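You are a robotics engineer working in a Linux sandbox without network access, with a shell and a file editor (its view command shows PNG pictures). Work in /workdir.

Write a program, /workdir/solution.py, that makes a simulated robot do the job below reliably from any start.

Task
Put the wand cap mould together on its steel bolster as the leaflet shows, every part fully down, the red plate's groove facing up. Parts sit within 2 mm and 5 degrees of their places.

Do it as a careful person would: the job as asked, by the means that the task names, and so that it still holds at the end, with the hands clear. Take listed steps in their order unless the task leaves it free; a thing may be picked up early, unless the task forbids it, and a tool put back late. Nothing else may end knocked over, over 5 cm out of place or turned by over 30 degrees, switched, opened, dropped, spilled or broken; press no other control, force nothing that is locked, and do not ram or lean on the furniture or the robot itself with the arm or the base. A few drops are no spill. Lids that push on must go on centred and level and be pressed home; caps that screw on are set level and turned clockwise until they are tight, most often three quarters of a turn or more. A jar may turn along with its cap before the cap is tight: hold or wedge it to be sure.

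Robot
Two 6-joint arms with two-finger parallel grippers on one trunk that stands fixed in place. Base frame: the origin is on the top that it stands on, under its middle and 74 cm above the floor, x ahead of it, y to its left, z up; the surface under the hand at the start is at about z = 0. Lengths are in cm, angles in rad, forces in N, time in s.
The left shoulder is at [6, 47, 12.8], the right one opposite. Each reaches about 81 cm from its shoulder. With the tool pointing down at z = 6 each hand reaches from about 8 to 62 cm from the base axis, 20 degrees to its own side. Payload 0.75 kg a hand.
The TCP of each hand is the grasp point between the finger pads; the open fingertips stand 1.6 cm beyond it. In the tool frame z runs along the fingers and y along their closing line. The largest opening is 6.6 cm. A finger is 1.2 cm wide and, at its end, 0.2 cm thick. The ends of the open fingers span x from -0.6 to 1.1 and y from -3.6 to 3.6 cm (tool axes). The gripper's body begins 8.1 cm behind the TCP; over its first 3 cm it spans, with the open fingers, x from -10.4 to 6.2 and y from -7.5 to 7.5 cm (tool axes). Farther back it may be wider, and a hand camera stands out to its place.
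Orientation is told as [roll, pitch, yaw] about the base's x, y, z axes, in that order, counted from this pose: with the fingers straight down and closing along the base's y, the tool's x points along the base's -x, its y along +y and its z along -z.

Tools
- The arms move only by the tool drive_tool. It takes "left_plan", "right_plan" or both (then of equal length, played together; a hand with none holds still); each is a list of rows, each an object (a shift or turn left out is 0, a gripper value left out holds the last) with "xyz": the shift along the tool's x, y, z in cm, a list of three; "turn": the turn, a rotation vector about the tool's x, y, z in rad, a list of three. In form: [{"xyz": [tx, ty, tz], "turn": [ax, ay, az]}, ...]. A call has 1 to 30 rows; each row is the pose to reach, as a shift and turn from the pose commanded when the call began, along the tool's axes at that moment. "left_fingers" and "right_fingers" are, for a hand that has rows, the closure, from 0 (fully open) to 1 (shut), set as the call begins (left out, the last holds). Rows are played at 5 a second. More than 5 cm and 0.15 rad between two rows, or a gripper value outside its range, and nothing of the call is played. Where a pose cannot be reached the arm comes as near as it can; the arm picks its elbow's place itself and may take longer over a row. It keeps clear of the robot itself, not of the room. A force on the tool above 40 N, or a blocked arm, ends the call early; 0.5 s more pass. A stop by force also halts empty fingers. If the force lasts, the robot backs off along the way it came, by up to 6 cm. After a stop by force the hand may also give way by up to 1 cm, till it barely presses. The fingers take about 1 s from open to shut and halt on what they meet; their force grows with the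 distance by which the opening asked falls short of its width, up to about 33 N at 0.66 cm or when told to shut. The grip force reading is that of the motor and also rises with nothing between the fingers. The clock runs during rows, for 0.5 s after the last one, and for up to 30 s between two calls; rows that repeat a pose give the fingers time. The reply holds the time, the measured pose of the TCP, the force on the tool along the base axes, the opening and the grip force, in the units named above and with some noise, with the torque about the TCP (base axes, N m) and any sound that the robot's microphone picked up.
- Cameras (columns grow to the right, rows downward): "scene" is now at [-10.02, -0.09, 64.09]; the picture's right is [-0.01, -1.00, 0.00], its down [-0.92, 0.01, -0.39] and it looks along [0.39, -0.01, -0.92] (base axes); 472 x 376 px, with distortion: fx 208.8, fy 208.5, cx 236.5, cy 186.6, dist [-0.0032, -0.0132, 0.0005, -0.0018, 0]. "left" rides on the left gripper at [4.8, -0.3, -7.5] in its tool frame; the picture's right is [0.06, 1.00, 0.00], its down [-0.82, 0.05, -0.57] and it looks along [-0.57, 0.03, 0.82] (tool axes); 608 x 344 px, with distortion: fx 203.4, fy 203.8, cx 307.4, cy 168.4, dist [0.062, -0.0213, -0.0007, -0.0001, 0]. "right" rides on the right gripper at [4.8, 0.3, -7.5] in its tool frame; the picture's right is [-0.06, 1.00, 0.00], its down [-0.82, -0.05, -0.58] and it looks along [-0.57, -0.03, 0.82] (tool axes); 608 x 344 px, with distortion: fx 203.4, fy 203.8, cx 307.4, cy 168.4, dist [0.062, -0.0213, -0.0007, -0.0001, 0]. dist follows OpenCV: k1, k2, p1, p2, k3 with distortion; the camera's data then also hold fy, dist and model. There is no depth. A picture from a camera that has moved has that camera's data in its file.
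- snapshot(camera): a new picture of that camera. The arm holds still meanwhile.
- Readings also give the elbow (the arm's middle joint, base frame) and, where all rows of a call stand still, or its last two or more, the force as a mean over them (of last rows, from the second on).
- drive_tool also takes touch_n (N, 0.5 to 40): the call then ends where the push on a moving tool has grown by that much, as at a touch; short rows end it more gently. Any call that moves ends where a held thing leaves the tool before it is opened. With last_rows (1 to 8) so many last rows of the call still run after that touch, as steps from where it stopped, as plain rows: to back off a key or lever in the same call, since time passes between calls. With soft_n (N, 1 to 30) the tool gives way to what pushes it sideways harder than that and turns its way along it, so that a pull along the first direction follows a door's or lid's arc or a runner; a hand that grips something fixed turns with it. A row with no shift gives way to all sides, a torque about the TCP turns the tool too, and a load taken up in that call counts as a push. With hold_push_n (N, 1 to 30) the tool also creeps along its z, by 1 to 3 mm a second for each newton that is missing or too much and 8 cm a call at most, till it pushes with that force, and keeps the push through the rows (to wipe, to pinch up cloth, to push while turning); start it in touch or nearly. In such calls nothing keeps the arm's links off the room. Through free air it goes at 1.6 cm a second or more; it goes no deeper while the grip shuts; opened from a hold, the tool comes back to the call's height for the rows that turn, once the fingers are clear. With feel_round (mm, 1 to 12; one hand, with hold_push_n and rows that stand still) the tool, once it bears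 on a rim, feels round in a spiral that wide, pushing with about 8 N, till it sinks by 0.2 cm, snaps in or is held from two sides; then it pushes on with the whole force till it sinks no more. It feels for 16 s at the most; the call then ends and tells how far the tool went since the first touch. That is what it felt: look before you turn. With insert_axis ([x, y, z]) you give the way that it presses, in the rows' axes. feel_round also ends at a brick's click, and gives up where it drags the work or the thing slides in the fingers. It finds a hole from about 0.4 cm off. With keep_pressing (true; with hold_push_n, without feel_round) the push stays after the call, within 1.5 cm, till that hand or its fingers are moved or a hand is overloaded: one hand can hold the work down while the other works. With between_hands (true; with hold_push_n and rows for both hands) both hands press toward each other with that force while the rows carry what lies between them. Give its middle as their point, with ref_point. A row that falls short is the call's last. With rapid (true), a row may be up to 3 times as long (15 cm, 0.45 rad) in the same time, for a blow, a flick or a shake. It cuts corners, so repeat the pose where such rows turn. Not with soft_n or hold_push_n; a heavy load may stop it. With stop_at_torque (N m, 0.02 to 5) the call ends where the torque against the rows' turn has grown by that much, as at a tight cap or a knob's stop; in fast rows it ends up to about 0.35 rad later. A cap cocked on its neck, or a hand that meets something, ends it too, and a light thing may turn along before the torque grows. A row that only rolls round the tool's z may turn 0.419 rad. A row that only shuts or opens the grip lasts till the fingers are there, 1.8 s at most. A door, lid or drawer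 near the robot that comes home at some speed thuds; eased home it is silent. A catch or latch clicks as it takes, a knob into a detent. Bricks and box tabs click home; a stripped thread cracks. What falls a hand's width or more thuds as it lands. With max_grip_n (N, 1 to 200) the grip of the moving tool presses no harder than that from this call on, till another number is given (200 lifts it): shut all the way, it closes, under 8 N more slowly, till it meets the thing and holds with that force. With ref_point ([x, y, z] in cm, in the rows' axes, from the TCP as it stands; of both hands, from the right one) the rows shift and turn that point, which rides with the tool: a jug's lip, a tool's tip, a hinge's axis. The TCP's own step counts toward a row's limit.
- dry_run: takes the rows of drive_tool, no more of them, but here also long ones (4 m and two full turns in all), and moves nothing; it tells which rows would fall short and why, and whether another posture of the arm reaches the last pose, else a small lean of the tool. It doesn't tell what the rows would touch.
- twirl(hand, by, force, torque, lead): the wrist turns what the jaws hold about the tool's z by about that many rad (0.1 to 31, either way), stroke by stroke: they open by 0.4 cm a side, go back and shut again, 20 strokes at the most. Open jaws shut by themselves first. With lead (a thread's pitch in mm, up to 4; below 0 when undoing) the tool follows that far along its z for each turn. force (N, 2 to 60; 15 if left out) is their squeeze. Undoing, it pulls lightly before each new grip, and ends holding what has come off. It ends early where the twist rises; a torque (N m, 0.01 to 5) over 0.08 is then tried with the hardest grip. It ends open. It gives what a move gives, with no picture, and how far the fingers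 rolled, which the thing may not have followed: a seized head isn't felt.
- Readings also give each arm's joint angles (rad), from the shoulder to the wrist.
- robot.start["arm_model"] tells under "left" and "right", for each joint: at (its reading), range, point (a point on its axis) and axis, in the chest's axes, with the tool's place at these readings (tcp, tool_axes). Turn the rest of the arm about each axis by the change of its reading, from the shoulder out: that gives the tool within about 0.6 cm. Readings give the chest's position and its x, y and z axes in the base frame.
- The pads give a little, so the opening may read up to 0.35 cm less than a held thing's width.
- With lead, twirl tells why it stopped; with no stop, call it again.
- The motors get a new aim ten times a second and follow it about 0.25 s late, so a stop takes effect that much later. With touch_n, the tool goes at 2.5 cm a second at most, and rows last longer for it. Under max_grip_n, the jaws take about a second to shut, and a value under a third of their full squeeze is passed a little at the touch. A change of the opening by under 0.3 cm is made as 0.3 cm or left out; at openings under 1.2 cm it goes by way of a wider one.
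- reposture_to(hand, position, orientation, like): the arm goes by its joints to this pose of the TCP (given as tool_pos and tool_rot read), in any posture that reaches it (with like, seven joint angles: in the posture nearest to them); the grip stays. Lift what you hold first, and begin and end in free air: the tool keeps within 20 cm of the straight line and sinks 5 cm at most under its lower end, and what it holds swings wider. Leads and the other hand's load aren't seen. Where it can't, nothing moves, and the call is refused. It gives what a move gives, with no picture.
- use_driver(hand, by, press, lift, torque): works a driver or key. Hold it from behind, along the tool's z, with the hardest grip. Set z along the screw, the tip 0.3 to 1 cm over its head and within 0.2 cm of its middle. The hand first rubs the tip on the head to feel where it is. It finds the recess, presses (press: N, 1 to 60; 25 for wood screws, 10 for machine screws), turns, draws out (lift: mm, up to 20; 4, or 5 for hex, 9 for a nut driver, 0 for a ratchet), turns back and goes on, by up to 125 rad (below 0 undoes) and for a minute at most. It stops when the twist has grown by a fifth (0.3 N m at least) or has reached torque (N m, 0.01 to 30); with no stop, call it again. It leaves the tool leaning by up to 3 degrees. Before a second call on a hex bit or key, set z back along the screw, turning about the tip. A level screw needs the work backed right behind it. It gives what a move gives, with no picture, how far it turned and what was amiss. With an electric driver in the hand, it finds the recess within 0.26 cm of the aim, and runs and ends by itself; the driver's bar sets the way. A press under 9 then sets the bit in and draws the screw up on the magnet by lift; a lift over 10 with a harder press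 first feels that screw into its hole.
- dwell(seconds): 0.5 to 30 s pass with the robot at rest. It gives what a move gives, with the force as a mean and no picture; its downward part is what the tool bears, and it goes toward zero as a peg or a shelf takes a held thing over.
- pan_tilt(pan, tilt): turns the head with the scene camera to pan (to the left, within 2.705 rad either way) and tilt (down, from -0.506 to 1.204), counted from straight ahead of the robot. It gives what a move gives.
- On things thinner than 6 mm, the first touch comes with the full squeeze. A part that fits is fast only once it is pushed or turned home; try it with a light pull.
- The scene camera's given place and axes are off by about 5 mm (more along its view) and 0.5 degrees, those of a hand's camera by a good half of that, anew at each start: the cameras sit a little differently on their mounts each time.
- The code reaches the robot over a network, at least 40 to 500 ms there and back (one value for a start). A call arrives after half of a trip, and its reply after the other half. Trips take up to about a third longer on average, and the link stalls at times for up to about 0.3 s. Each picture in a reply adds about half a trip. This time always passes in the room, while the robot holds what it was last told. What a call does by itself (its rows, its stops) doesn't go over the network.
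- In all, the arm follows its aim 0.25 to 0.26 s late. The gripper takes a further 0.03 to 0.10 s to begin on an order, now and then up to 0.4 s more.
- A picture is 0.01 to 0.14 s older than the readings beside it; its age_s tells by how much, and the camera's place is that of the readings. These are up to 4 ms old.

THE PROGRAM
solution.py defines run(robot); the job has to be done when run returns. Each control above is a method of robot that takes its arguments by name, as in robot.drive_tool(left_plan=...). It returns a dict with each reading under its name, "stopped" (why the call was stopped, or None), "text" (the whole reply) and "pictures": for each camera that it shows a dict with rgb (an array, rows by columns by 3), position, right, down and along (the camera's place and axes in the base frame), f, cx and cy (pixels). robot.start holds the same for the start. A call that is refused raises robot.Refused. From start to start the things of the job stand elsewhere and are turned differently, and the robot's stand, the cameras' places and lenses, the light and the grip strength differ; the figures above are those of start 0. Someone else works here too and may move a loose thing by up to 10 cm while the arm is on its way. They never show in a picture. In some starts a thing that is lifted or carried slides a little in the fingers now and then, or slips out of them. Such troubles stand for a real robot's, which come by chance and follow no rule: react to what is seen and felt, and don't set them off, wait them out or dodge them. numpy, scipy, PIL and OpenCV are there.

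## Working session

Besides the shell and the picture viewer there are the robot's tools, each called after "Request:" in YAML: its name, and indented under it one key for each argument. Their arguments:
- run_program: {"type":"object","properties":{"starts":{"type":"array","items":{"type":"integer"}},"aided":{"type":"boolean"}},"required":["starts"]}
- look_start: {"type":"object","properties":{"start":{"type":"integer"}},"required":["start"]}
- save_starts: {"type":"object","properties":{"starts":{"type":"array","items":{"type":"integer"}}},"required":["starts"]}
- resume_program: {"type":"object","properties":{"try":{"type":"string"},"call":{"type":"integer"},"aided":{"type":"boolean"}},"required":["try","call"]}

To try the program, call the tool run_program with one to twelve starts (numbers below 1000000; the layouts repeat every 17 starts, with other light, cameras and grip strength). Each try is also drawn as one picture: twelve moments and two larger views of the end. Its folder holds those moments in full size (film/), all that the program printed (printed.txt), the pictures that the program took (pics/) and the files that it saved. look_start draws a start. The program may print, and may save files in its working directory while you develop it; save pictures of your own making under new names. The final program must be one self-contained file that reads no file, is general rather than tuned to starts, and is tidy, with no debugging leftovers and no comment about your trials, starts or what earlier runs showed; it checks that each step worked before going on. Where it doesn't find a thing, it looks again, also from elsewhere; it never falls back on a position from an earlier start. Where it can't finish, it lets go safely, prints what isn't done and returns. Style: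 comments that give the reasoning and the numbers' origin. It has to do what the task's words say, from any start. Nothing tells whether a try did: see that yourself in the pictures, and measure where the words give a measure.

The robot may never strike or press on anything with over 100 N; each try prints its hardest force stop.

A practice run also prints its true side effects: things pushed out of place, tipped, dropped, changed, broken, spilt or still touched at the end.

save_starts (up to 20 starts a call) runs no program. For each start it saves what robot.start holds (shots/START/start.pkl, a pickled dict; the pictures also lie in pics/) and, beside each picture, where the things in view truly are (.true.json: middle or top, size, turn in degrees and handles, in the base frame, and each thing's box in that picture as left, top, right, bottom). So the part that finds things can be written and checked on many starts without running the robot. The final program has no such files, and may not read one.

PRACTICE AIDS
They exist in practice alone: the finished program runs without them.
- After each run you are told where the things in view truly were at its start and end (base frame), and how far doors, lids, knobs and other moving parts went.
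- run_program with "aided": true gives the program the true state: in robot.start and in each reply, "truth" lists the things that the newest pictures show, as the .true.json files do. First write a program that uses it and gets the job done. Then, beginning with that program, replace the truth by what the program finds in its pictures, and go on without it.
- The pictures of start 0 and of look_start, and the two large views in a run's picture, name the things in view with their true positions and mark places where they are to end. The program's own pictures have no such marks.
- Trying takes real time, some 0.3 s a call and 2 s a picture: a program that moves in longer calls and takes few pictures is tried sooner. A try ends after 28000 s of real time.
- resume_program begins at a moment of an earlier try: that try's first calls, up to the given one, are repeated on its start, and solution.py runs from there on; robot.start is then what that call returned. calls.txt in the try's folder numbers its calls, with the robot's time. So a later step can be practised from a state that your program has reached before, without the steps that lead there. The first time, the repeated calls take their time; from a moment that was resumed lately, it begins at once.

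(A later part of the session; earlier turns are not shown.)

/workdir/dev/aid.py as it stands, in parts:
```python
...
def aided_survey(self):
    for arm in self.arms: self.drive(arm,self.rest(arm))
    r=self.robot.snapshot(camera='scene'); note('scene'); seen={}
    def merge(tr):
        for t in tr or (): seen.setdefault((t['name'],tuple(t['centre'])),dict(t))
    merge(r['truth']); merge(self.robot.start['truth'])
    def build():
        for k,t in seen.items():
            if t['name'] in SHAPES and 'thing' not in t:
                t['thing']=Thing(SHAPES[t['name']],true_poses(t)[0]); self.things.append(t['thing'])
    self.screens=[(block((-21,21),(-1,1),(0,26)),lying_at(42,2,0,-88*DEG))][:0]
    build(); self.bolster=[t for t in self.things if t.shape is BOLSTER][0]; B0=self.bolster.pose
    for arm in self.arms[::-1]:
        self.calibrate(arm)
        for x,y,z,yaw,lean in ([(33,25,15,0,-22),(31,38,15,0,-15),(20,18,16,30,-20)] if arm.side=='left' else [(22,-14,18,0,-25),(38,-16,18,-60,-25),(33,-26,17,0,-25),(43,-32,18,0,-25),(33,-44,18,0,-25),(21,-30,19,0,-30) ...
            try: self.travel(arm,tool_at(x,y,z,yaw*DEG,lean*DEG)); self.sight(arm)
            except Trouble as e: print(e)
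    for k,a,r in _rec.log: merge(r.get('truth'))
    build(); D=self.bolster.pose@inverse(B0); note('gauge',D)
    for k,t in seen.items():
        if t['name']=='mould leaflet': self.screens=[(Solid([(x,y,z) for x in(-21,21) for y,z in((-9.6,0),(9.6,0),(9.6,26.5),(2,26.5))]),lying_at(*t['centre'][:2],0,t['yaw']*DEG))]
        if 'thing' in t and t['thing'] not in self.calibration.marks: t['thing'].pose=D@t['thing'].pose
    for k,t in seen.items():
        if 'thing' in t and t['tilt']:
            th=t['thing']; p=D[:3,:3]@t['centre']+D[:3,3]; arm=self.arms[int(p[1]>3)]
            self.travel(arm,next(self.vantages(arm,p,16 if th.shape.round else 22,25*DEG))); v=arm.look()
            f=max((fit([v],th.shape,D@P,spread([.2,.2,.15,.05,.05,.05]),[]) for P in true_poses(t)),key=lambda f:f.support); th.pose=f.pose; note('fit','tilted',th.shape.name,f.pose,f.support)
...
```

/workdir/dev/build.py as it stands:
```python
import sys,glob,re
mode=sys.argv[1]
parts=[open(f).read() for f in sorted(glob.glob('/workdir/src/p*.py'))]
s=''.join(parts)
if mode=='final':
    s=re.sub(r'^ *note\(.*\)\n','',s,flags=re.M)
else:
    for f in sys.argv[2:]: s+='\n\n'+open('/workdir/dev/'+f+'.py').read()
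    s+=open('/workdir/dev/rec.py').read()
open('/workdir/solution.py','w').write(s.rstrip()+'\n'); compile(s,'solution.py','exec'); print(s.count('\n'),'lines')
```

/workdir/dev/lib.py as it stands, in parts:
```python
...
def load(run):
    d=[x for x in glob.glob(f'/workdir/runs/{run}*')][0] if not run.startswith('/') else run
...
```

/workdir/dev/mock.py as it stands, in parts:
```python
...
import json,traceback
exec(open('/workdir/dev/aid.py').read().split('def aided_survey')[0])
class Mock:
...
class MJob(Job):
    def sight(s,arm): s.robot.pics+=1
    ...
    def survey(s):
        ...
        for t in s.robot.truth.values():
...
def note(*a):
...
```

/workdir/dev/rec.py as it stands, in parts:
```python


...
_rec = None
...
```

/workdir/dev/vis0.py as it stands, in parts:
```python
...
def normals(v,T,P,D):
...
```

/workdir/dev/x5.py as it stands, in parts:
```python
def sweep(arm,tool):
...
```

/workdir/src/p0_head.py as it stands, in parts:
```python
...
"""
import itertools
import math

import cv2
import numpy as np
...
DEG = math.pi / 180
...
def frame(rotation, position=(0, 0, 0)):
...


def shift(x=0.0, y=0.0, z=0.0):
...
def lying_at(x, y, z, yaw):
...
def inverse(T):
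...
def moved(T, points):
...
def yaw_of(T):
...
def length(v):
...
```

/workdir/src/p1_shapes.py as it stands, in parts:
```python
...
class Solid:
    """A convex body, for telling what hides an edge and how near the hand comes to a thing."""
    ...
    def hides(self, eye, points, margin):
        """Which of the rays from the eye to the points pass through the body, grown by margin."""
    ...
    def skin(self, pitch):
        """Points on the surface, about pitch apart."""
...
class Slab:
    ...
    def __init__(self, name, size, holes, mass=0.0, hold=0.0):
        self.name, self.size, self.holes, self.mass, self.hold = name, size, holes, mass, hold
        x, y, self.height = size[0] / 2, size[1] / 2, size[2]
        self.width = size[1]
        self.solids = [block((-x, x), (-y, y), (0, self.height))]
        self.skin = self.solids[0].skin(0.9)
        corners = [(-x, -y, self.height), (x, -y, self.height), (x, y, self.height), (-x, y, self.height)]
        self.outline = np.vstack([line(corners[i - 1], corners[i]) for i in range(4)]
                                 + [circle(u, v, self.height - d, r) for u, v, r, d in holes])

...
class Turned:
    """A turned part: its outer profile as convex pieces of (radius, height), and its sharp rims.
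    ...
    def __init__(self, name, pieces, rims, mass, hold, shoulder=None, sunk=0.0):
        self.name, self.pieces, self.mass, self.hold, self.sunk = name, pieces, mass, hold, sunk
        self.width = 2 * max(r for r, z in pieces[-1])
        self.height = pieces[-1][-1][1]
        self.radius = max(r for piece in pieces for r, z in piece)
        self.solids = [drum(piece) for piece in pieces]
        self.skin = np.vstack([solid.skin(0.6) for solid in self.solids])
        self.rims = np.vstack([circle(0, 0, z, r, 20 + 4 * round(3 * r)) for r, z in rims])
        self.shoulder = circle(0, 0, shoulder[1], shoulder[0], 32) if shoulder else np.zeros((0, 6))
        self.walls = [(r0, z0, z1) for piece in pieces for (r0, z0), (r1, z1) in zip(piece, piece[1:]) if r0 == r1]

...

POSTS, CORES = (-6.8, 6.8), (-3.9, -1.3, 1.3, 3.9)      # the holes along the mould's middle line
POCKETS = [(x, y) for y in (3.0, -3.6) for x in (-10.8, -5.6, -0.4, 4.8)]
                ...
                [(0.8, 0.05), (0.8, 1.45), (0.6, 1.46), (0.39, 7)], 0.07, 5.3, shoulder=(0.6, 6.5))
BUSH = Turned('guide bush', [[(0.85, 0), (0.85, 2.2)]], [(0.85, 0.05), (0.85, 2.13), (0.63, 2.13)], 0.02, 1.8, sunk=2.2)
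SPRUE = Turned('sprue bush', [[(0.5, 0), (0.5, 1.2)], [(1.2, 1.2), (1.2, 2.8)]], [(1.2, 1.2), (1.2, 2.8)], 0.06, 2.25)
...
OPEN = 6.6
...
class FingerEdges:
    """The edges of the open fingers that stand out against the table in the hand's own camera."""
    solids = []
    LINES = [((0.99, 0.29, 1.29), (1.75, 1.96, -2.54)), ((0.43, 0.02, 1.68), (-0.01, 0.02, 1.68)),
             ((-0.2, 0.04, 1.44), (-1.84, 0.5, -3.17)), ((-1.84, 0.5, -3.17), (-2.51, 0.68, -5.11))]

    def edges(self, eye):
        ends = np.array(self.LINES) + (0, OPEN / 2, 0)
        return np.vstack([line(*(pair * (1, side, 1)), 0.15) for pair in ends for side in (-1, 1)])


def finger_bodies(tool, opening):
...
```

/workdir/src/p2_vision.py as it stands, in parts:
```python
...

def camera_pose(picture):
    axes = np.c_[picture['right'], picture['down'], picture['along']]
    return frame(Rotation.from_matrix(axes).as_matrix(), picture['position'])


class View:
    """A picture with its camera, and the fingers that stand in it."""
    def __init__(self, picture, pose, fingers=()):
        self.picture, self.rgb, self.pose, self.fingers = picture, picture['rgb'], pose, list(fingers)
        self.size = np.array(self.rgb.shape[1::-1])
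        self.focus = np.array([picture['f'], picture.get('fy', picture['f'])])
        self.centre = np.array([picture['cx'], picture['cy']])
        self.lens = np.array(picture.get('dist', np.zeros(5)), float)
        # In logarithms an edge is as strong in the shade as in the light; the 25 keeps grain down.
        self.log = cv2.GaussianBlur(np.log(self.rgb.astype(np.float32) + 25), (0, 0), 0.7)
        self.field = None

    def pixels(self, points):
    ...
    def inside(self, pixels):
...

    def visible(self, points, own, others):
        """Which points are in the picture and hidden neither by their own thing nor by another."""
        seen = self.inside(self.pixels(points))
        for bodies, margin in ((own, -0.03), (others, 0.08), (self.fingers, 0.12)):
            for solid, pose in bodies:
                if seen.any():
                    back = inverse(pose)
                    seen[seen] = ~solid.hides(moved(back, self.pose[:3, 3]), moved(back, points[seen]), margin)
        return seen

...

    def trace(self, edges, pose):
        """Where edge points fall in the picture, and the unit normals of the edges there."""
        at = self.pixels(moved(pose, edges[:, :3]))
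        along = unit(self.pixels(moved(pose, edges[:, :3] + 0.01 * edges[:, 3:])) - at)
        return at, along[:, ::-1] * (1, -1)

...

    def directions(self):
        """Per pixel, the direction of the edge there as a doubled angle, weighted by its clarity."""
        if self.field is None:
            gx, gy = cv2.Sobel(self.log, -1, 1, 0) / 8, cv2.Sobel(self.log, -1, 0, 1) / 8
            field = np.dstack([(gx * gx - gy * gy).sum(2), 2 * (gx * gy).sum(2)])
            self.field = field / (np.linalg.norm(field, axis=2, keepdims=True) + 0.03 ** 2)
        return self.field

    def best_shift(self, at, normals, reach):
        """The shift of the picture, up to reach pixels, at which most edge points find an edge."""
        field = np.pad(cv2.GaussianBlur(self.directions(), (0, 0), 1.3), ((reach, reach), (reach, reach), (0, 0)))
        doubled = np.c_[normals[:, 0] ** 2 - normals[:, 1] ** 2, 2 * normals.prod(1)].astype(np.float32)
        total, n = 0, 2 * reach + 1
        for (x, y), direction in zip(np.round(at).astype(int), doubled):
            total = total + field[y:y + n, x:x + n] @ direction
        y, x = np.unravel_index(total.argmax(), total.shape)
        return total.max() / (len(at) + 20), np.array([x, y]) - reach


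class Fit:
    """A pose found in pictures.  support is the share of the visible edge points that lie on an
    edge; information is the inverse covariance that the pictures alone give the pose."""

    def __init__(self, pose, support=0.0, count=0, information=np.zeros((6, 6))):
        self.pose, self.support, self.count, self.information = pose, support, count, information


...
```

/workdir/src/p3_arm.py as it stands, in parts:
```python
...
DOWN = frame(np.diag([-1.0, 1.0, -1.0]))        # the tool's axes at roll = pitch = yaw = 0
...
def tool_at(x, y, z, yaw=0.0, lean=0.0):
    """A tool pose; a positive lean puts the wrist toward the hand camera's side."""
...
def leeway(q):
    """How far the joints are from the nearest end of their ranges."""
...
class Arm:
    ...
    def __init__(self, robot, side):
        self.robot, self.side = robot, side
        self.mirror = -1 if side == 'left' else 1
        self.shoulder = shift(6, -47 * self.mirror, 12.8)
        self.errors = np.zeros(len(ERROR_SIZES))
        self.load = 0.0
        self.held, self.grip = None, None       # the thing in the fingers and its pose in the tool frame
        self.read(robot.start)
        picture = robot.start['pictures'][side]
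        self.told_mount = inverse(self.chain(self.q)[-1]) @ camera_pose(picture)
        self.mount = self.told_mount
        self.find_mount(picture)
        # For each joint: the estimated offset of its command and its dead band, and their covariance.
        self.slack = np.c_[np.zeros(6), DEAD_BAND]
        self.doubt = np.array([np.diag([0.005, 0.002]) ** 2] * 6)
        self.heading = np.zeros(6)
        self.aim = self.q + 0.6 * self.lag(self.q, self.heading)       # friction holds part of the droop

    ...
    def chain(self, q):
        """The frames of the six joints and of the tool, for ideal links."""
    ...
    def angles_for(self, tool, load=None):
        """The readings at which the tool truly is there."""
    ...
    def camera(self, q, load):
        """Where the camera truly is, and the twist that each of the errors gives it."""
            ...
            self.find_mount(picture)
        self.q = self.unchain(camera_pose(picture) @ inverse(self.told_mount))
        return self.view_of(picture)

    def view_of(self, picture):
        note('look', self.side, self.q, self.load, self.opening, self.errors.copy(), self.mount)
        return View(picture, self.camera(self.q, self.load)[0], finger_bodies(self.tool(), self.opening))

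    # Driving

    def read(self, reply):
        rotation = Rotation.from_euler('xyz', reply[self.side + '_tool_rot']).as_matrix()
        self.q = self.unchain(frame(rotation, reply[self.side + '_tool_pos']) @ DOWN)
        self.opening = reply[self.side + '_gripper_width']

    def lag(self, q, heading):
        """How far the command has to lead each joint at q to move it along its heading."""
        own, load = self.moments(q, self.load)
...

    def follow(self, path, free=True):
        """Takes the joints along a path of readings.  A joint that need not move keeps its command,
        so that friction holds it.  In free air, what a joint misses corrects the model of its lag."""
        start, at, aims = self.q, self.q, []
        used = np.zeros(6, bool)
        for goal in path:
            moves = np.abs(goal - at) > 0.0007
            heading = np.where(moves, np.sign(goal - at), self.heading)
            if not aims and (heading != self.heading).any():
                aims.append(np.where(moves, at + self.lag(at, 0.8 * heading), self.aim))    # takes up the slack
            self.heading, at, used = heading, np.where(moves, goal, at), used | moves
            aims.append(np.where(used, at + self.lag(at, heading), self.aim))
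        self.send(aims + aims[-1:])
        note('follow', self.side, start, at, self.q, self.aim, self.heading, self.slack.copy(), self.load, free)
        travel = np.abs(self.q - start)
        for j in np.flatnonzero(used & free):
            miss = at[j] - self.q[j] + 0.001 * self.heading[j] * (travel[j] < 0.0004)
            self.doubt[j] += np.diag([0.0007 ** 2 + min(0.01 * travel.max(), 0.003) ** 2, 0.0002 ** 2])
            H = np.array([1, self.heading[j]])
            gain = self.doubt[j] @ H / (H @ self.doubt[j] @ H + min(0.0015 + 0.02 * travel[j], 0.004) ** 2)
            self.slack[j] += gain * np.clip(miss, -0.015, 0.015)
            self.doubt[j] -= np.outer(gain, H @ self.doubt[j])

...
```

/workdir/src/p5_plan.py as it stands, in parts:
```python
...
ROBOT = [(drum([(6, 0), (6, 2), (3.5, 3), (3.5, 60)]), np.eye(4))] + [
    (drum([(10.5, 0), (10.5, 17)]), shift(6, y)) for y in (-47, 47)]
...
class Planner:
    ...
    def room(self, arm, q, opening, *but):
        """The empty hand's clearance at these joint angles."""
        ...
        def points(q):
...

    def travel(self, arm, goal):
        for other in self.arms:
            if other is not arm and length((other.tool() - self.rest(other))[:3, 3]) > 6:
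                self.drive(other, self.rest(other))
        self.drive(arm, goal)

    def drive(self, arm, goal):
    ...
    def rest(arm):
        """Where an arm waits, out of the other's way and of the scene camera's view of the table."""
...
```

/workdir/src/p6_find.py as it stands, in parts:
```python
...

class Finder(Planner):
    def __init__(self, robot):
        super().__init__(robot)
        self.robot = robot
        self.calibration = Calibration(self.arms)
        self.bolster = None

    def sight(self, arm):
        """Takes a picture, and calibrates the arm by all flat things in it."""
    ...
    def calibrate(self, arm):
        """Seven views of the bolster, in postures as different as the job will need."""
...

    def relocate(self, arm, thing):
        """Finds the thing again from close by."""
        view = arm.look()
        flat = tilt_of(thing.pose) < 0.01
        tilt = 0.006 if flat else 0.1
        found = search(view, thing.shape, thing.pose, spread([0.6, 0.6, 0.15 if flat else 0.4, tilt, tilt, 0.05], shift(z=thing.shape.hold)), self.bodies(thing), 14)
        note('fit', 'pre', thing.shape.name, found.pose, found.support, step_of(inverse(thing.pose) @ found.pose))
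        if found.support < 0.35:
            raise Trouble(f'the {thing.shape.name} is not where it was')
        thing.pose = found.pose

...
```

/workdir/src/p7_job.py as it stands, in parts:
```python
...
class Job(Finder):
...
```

View /workdir/view/b.png

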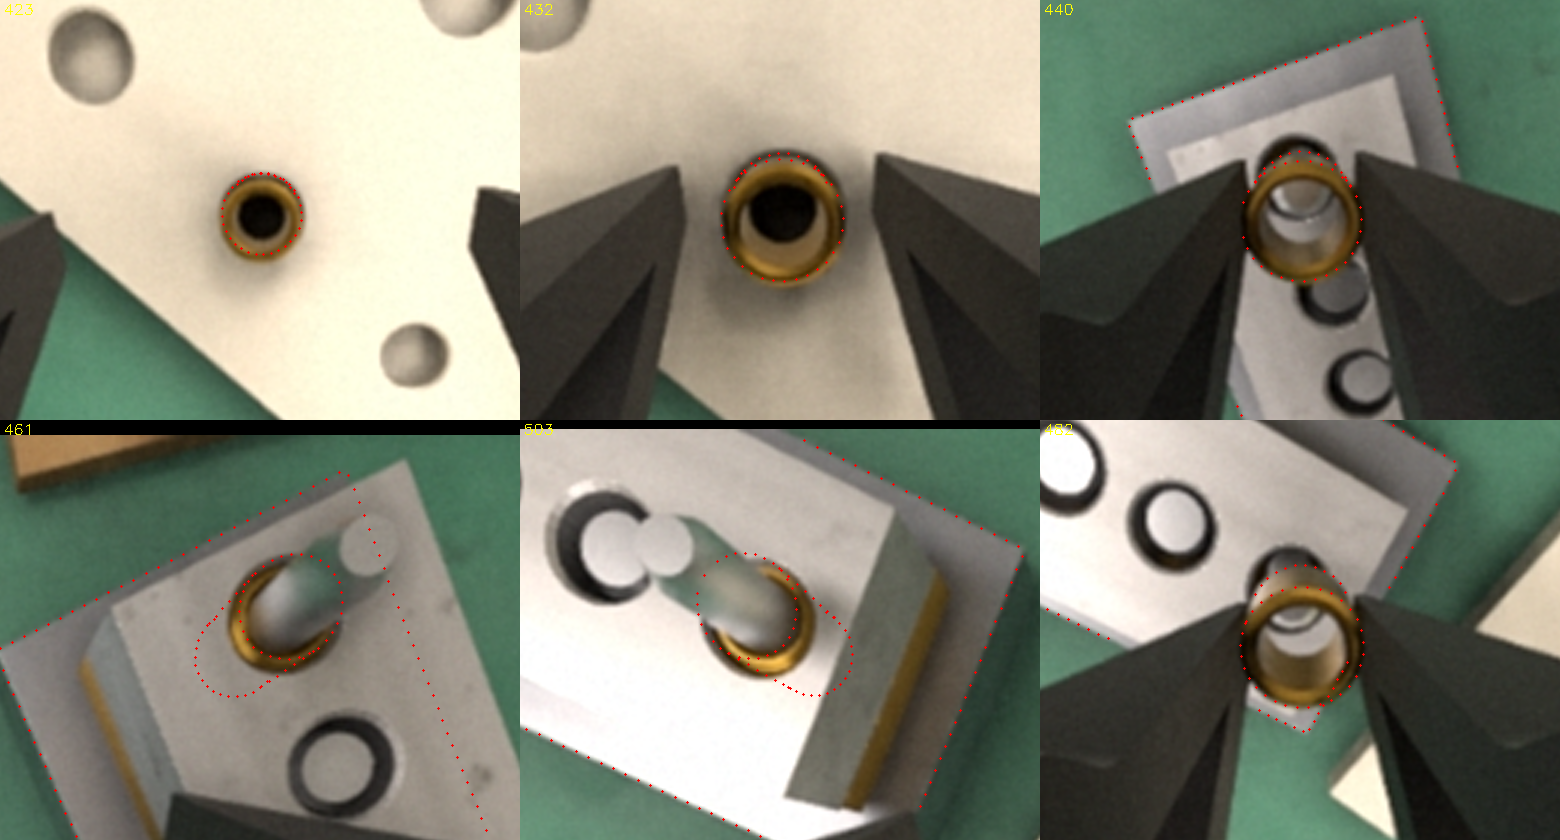

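View /workdir/view/a.png

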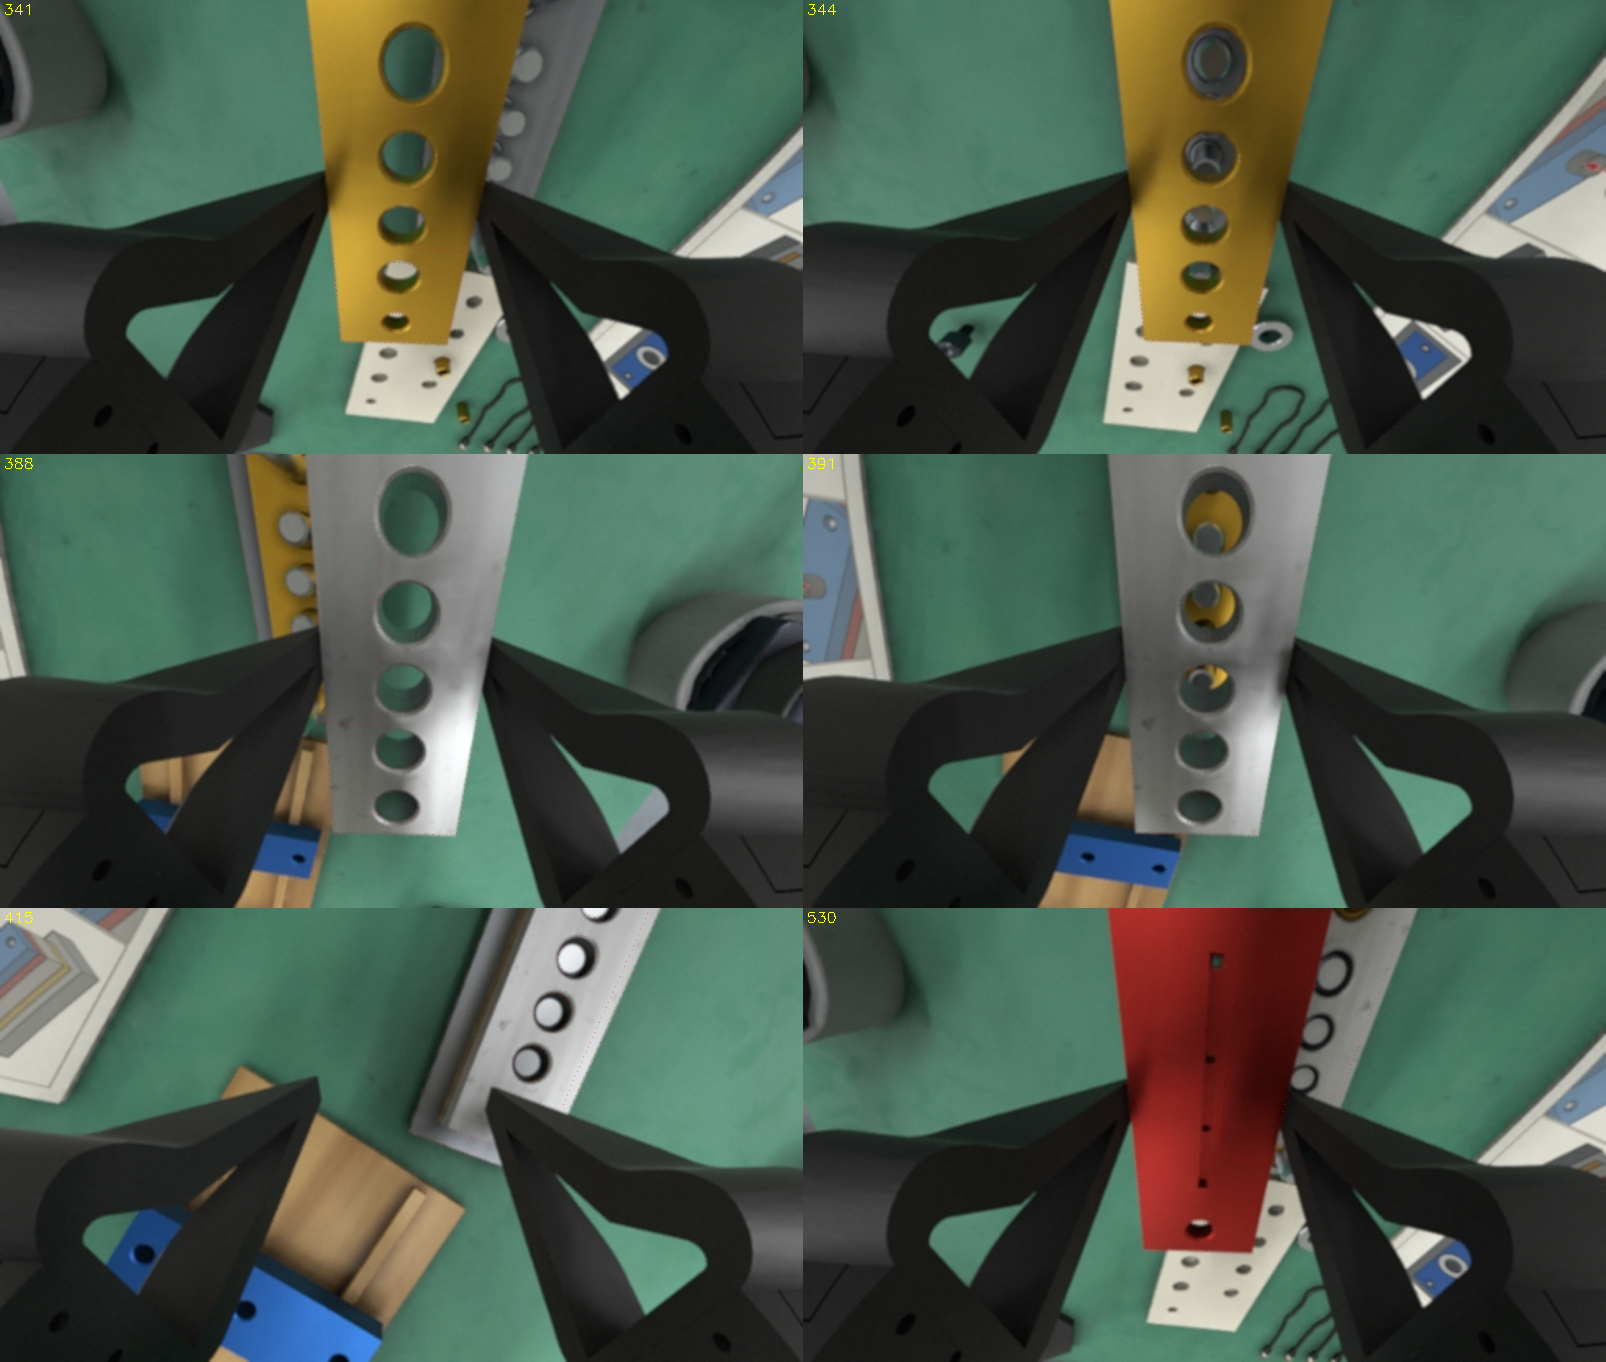

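```bash
cd /workdir && python - <<'E'
s=open('src/p0_head.py').read()
s=s.replace("import itertools\nimport math\n","import itertools\nimport math\nfrom functools import cached_property\n")
open('src/p0_head.py','w').write(s)

s=open('src/p1_shapes.py').read()
s=s.replace('''        self.skin = self.solids[0].skin(0.9)
''','''        self.skin = self.solids[0].skin(0.9)
        self.parts = [(self, np.eye(4), [])]        # all edges lie in the top, so it hides none of them
''')
s=s.replace('''        self.skin = np.vstack([solid.skin(0.6) for solid in self.solids])
''','''        self.skin = np.vstack([solid.skin(0.6) for solid in self.solids])
        self.parts = [(self, np.eye(4), [(solid, np.eye(4)) for solid in self.solids])]
''')
s=s.replace('''POSTS, CORES =''','''class Stack:
    """Shapes that are fitted as one: parts lists each with its place and with what may hide it."""

    def __init__(self, placed):
        self.parts = [(shape, place, [(solid, where if shape.round or other.round else where @ shift(z=0.2))
                                      for other, where in placed for solid in other.solids
                                      if where is not place or shape.round]) for shape, place in placed]


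POSTS, CORES =''')
s=s.replace("BUSH = Turned('guide bush', [[(0.85, 0), (0.85, 2.2)]]","BUSH = Turned('guide bush', [[(0.85, 0), (0.85, 2.14)]]")
s=s.replace('''    solids = []
    LINES = [((0.99, 0.29, 1.29), (1.75, 1.96, -2.54)), ((0.43, 0.02, 1.68), (-0.01, 0.02, 1.68)),
             ((-0.2, 0.04, 1.44), (-1.84, 0.5, -3.17)), ((-1.84, 0.5, -3.17), (-2.51, 0.68, -5.11))]
''','''    LINES = [((0.99, 0.29, 1.29), (1.75, 1.96, -2.54)), ((0.43, 0.02, 1.68), (-0.01, 0.02, 1.68)),
             ((-0.2, 0.04, 1.44), (-1.84, 0.5, -3.17)), ((-1.84, 0.5, -3.17), (-2.51, 0.68, -5.11))]

    def __init__(self):
        self.parts = [(self, np.eye(4), [])]
''')
open('src/p1_shapes.py','w').write(s)

s=open('src/p2_vision.py').read()
s=s.replace('''        # In logarithms an edge is as strong in the shade as in the light; the 25 keeps grain down.
        self.log = cv2.GaussianBlur(np.log(self.rgb.astype(np.float32) + 25), (0, 0), 0.7)
        self.field = None
''','''
    @cached_property
    def log(self):
        """In logarithms an edge is as strong in the shade as in the light; the 25 keeps grain down."""
        return cv2.GaussianBlur(np.log(self.rgb.astype(np.float32) + 25), (0, 0), 0.7)

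    @cached_property
    def directions(self):
        """Per pixel, the direction of the edge there as a doubled angle, weighted by its clarity."""
        return edge_directions(self.log)

    @cached_property
    def soft_directions(self):
        return np.pad(cv2.GaussianBlur(self.directions, (0, 0), 1.3), ((BORDER, BORDER), (BORDER, BORDER), (0, 0)))
''')
a=s.index("    def directions(self):\n        \"\"\"Per pixel, the direction of the edge there as a doubled angle, weighted by its clarity.\"\"\"\n        if self.field"); b=s.index("class Fit:")
s=s[:a]+'''    def best_shift(self, at, normals, reach):
        """The shift of the picture, up to reach pixels, at which most edge points find an edge."""
        total, n = 0, 2 * reach + 1
        for (x, y), direction in zip(np.round(at).astype(int) + BORDER - reach, doubled(normals)):
            total = total + self.soft_directions[y:y + n, x:x + n] @ direction
        y, x = np.unravel_index(total.argmax(), total.shape)
        return total.max() / (len(at) + 20), np.array([x, y]) - reach


'''+s[b:]
s=s.replace('''def camera_pose(picture):''','''BORDER = 130        # the widest search, in pixels


def edge_directions(image):
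    gx, gy = cv2.Sobel(image, -1, 1, 0) / 8, cv2.Sobel(image, -1, 0, 1) / 8
    field = np.dstack([(gx * gx - gy * gy).sum(2), 2 * (gx * gy).sum(2)])
    return field / (np.linalg.norm(field, axis=2, keepdims=True) + 0.03 ** 2)


def doubled(normals):
    """Directions as doubled angles, so that an edge counts the same whichever side is lighter."""
    return np.c_[normals[:, 0] ** 2 - normals[:, 1] ** 2, 2 * normals.prod(1)].astype(np.float32)


def camera_pose(picture):''')
a=s.index("    def visible("); b=s.index("    def trace(")
s=s[:a]+'''    def visible(self, points, others, own=()):
        """Which points are in the picture and hidden neither by their own thing nor by another."""
        seen, eye = self.inside(self.pixels(points)), self.pose[:3, 3]
        middle = points.mean(0)
        way, wide = middle - eye, np.linalg.norm(points - middle, axis=1).max()
        for bodies, margin in ((own, -0.03), (others, 0.08), (self.fingers, 0.12)):
            for solid, pose in bodies:
                centre = moved(pose, solid.middle) - eye
                if seen.any() and length(centre - way * min(1, max(0, centre @ way / (way @ way)))) < solid.radius + wide + 0.2:
                    back = inverse(pose)
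                    seen[seen] = ~solid.hides(moved(back, eye), moved(back, points[seen]), margin)
        return seen

    def edges(self, shape, pose, others):
        """The shape's edge points that this view can see, in the shape's own frame."""
        found = []
        for part, place, own in shape.parts:
            edges = part.edges(moved(inverse(pose @ place), self.pose[:3, 3]))
            edges = np.c_[moved(place, edges[:, :3]), edges[:, 3:] @ place[:3, :3].T]
            own = [(solid, pose @ where) for solid, where in own]
            found.append(edges[self.visible(moved(pose, edges[:, :3]), others, own)])
        return np.vstack(found)

'''+s[b:]
open('src/p2_vision.py','w').write(s)

s=open('src/p3_arm.py').read()
s=s.replace('''        picture = robot.start['pictures'][side]
''','''        self.picture = picture = robot.start['pictures'][side]
''')
s=s.replace('''    # Driving
''','''    def preview(self, q):
        """The view that the open hand would have at these readings; only its geometry counts."""
        return View(self.picture, self.camera(q, 0.0)[0], finger_bodies(self.tool(q), OPEN))

    # Driving
''')
s=s.replace('''        self.opening = reply[self.side + '_gripper_width']
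''','''        self.opening, self.posture = reply[self.side + '_gripper_width'], reply[self.side + '_joint angles']
''')
s=s.replace('''    def follow(self, path''','''    def anchor(self):
        """Rows count from the last command, which no reading tells.  Only reposture_to takes an
        absolute pose, so it is used, in free air and on the spot, to make that command known."""
        self.heading, self.slack[:, 0] = np.zeros(6), 0
        self.aim = self.q + self.lag(self.q, self.heading)
        pose = self.chain(self.aim)[-1] @ DOWN
        self.read(self.robot.reposture_to(hand=self.side, position=pose[:3, 3].tolist(), like=list(self.posture),
                                          orientation=Rotation.from_matrix(pose[:3, :3]).as_euler('xyz').tolist()))
        self.doubt = np.array([np.diag([0.003, 0.002]) ** 2] * 6)

    def follow(self, path''')
open('src/p3_arm.py','w').write(s)

s=open('src/p6_find.py').read()
s=s.replace('''    def relocate(self''','''    def sweep(self, worth, fading, least):
        """Yields views of the mat.  worth tells for each point of MAT how much a look at it is
        worth; it fades with each view that shows the point, so a second look comes from elsewhere."""
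        stands, shown, bodies = [], [], self.bodies() + self.screens + ROBOT
        for arm, x, y, yaw in itertools.product(self.arms, (12, 21, 30, 39, 48), range(-54, 4, 8), (-90, -45, 0, 45, 90, 135)):
            tool = tool_at(x, y * arm.mirror, 17, yaw * arm.mirror * DEG, -22 * DEG)
            q = arm.angles_for(tool)
            if leeway(q) > 0.05 and q[2] > 0.8 and self.room(arm, q, OPEN) > 3:
                view = arm.preview(q)
                near = np.linalg.norm(MAT - view.pose[:3, 3], axis=1) < 33
                corners = MAT[near, None] + np.array([(-1, -1, 0), (1, -1, 4), (1, 1, 0), (-1, 1, 4)])
                near[near] = view.visible(corners.reshape(-1, 3), ()).reshape(-1, 4).all(1)
                near[near] = view.visible(MAT[near], bodies) if near.any() else False
                stands.append((arm, tool))
                shown.append(near)
        shown = np.array(shown, float)
        while True:
            gains = shown @ worth
            if gains.max() < least:
                return
            ways = np.array([length((arm.tool() - tool)[:3, 3]) + 10 * length((arm.tool() - tool)[:3, 0]) for arm, tool in stands])
            busy = np.array([any(self.in_the_way(other) for other in self.arms if other is not arm) for arm, tool in stands])
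            best = np.argmax(gains / (40 + ways + 120 * busy) * (gains >= least))
            arm, tool = stands[best]
            self.travel(arm, tool)
            worth = worth * np.where(shown[best], fading, 1)
            shown[best] = 0
            yield self.sight(arm)

    def relocate(self''')
s=s.replace('''class Finder(Planner):''','''MAT = np.array(list(itertools.product(np.arange(0, 57, 2.0), np.arange(-56, 57, 2.0), [1.8])))


class Finder(Planner):''')
open('src/p6_find.py','w').write(s)

s=open('src/p5_plan.py').read()
s=s.replace('''    def travel(self, arm, goal):
        for other in self.arms:
            if other is not arm and length((other.tool() - self.rest(other))[:3, 3]) > 6:
''','''    def in_the_way(self, arm):
        return length((arm.tool() - self.rest(arm))[:3, 3]) > 6

    def travel(self, arm, goal):
        for other in self.arms:
            if other is not arm and self.in_the_way(other):
''')
open('src/p5_plan.py','w').write(s)

s=open('dev/aid.py').read()
s=s.replace("    for arm in self.arms: self.drive(arm,self.rest(arm))\n","    for arm in self.arms: arm.anchor(); self.drive(arm,self.rest(arm))\n")
a=s.index("    for arm in self.arms[::-1]:"); b=s.index("    for k,a,r in _rec.log")
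s=s[:a]+'''    lf=[t for t in seen.values() if t['name']=='mould leaflet'] or [{'centre':[48,0],'yaw':-90}]
    self.screens=[(Solid([(x,y,z) for x in(-21,21) for y,z in((-9.6,0),(9.6,0),(9.6,26.5),(2,26.5))]),lying_at(*lf[0]['centre'][:2],0,lf[0]['yaw']*DEG))]
    for arm in self.arms[::-1]: self.calibrate(arm)
    note('sweep')
    for v in self.sweep(np.ones(len(MAT)),0.0,8): pass
'''+s[b:]
open('dev/aid.py','w').write(s)
E
cat > /tmp/a.py <<'E'
import sys; sys.argv=['x']
exec(open('/workdir/dev/mock.py').read())
for k in (0,11,13):
    r=Mock(k); j=MJob(r); r.arms={a.side:a for a in j.arms}; j.survey(); t=time.process_time(); t0=r.t
    j.sight=lambda arm:(arm.side[0],)+tuple(arm.tool()[:2,3].round().astype(int).tolist())+(round(yaw_of(arm.tool()@DOWN)/DEG),)
    L=list(j.sweep(np.ones(len(MAT)),0.0,8)); print(len(L),L,time.process_time()-t,r.t-t0)
E
python /tmp/a.py; python - <<'E'
import json,glob
for k in range(17):
    L=[t for f in glob.glob(f'/workdir/shots/{k}/pics/*.true.json') for t in json.load(open(f))['things'] if t['name']=='mould leaflet']
    print(k,L[0]['centre'] if L else None,L[0]['yaw'] if L else None,end='; ')
E
```

```text
20 [('r', 21, -6, 0), ('r', 30, -30, 0), ('r', 39, -46, 0), ('r', 12, -14, 0), ('r', 30, -6, 0), ('r', 39, -6, -45), ('l', 21, 22, 90), ('l', 39, 38, 45), ('l', 39, 30, 0), ('l', 12, 22, 0), ('l', 21, 54, 0), ('l', 48, 22, -90), ('r', 21, -54, 0), ('r', 39, -38, 45), ('r', 21, -30, 45), ('r', 12, -14, 45), ('r', 39, -14, 135), ('r', 21, -30, 90), ('r', 21, 2, -90), ('l', 21, 22, -90)] 7.143524187 140.0000000000001
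21 [('r', 21, -14, 0), ('r', 30, -30, 0), ('r', 39, -46, 0), ('r', 30, -6, 0), ('r', 12, -6, 0), ('l', 30, 46, 0), ('l', 12, 30, -45), ('l', 39, 22, 0), ('l', 39, 22, 45), ('l', 39, 46, 0), ('l', 12, 6, 0), ('r', 21, -38, 45), ('r', 39, -22, 0), ('r', 39, -14, 0), ('r', 30, -46, -45), ('r', 30, -38, -90), ('r', 12, -22, -90), ('r', 39, 2, -90), ('r', 39, -6, -90), ('l', 21, 54, 0), ('l', 21, 30, -90)] 7.151357932000002 123.10000000000007
18 [('r', 21, -6, 90), ('r', 30, -14, 90), ('r', 39, -46, 90), ('r', 30, -46, 135), ('r', 12, -22, 0), ('l', 39, 46, -90), ('l', 30, 30, -90), ('l', 12, 22, 0), ('l', 12, 22, 90), ('l', 30, 46, 90), ('l', 48, 46, -45), ('r', 48, -30, -45), ('r', 48, -30, -90), ('r', 30, -38, -90), ('r', 21, 2, -90), ('r', 12, -14, -45), ('r', 30, -46, -45), ('l', 21, 54, 45)] 4.463099733 120.00000000000006
0 None None; 1 None None; 2 None None; 3 None None; 4 [54.9, 0.2, 13.3] -82.0; 5 None None; 6 [56.9, 0.1, 13.3] -95.0; 7 None None; 8 None None; 9 [55.6, 0.6, 13.3] -86.0; 10 None None; 11 None None; 12 None None; 13 [48.2, 7.3, 13.3] -85.0; 14 None None; 15 None None; 16 None None; 
```

```bash
cd /workdir && cat > dev/x7.py <<'E'
def x7(self):
    self.survey()
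    print('views',sum(n[1]=='look' for n in _notes))
Job.run=x7
E
python dev/build.py dev aid x7
```

```text
1367 lines
```

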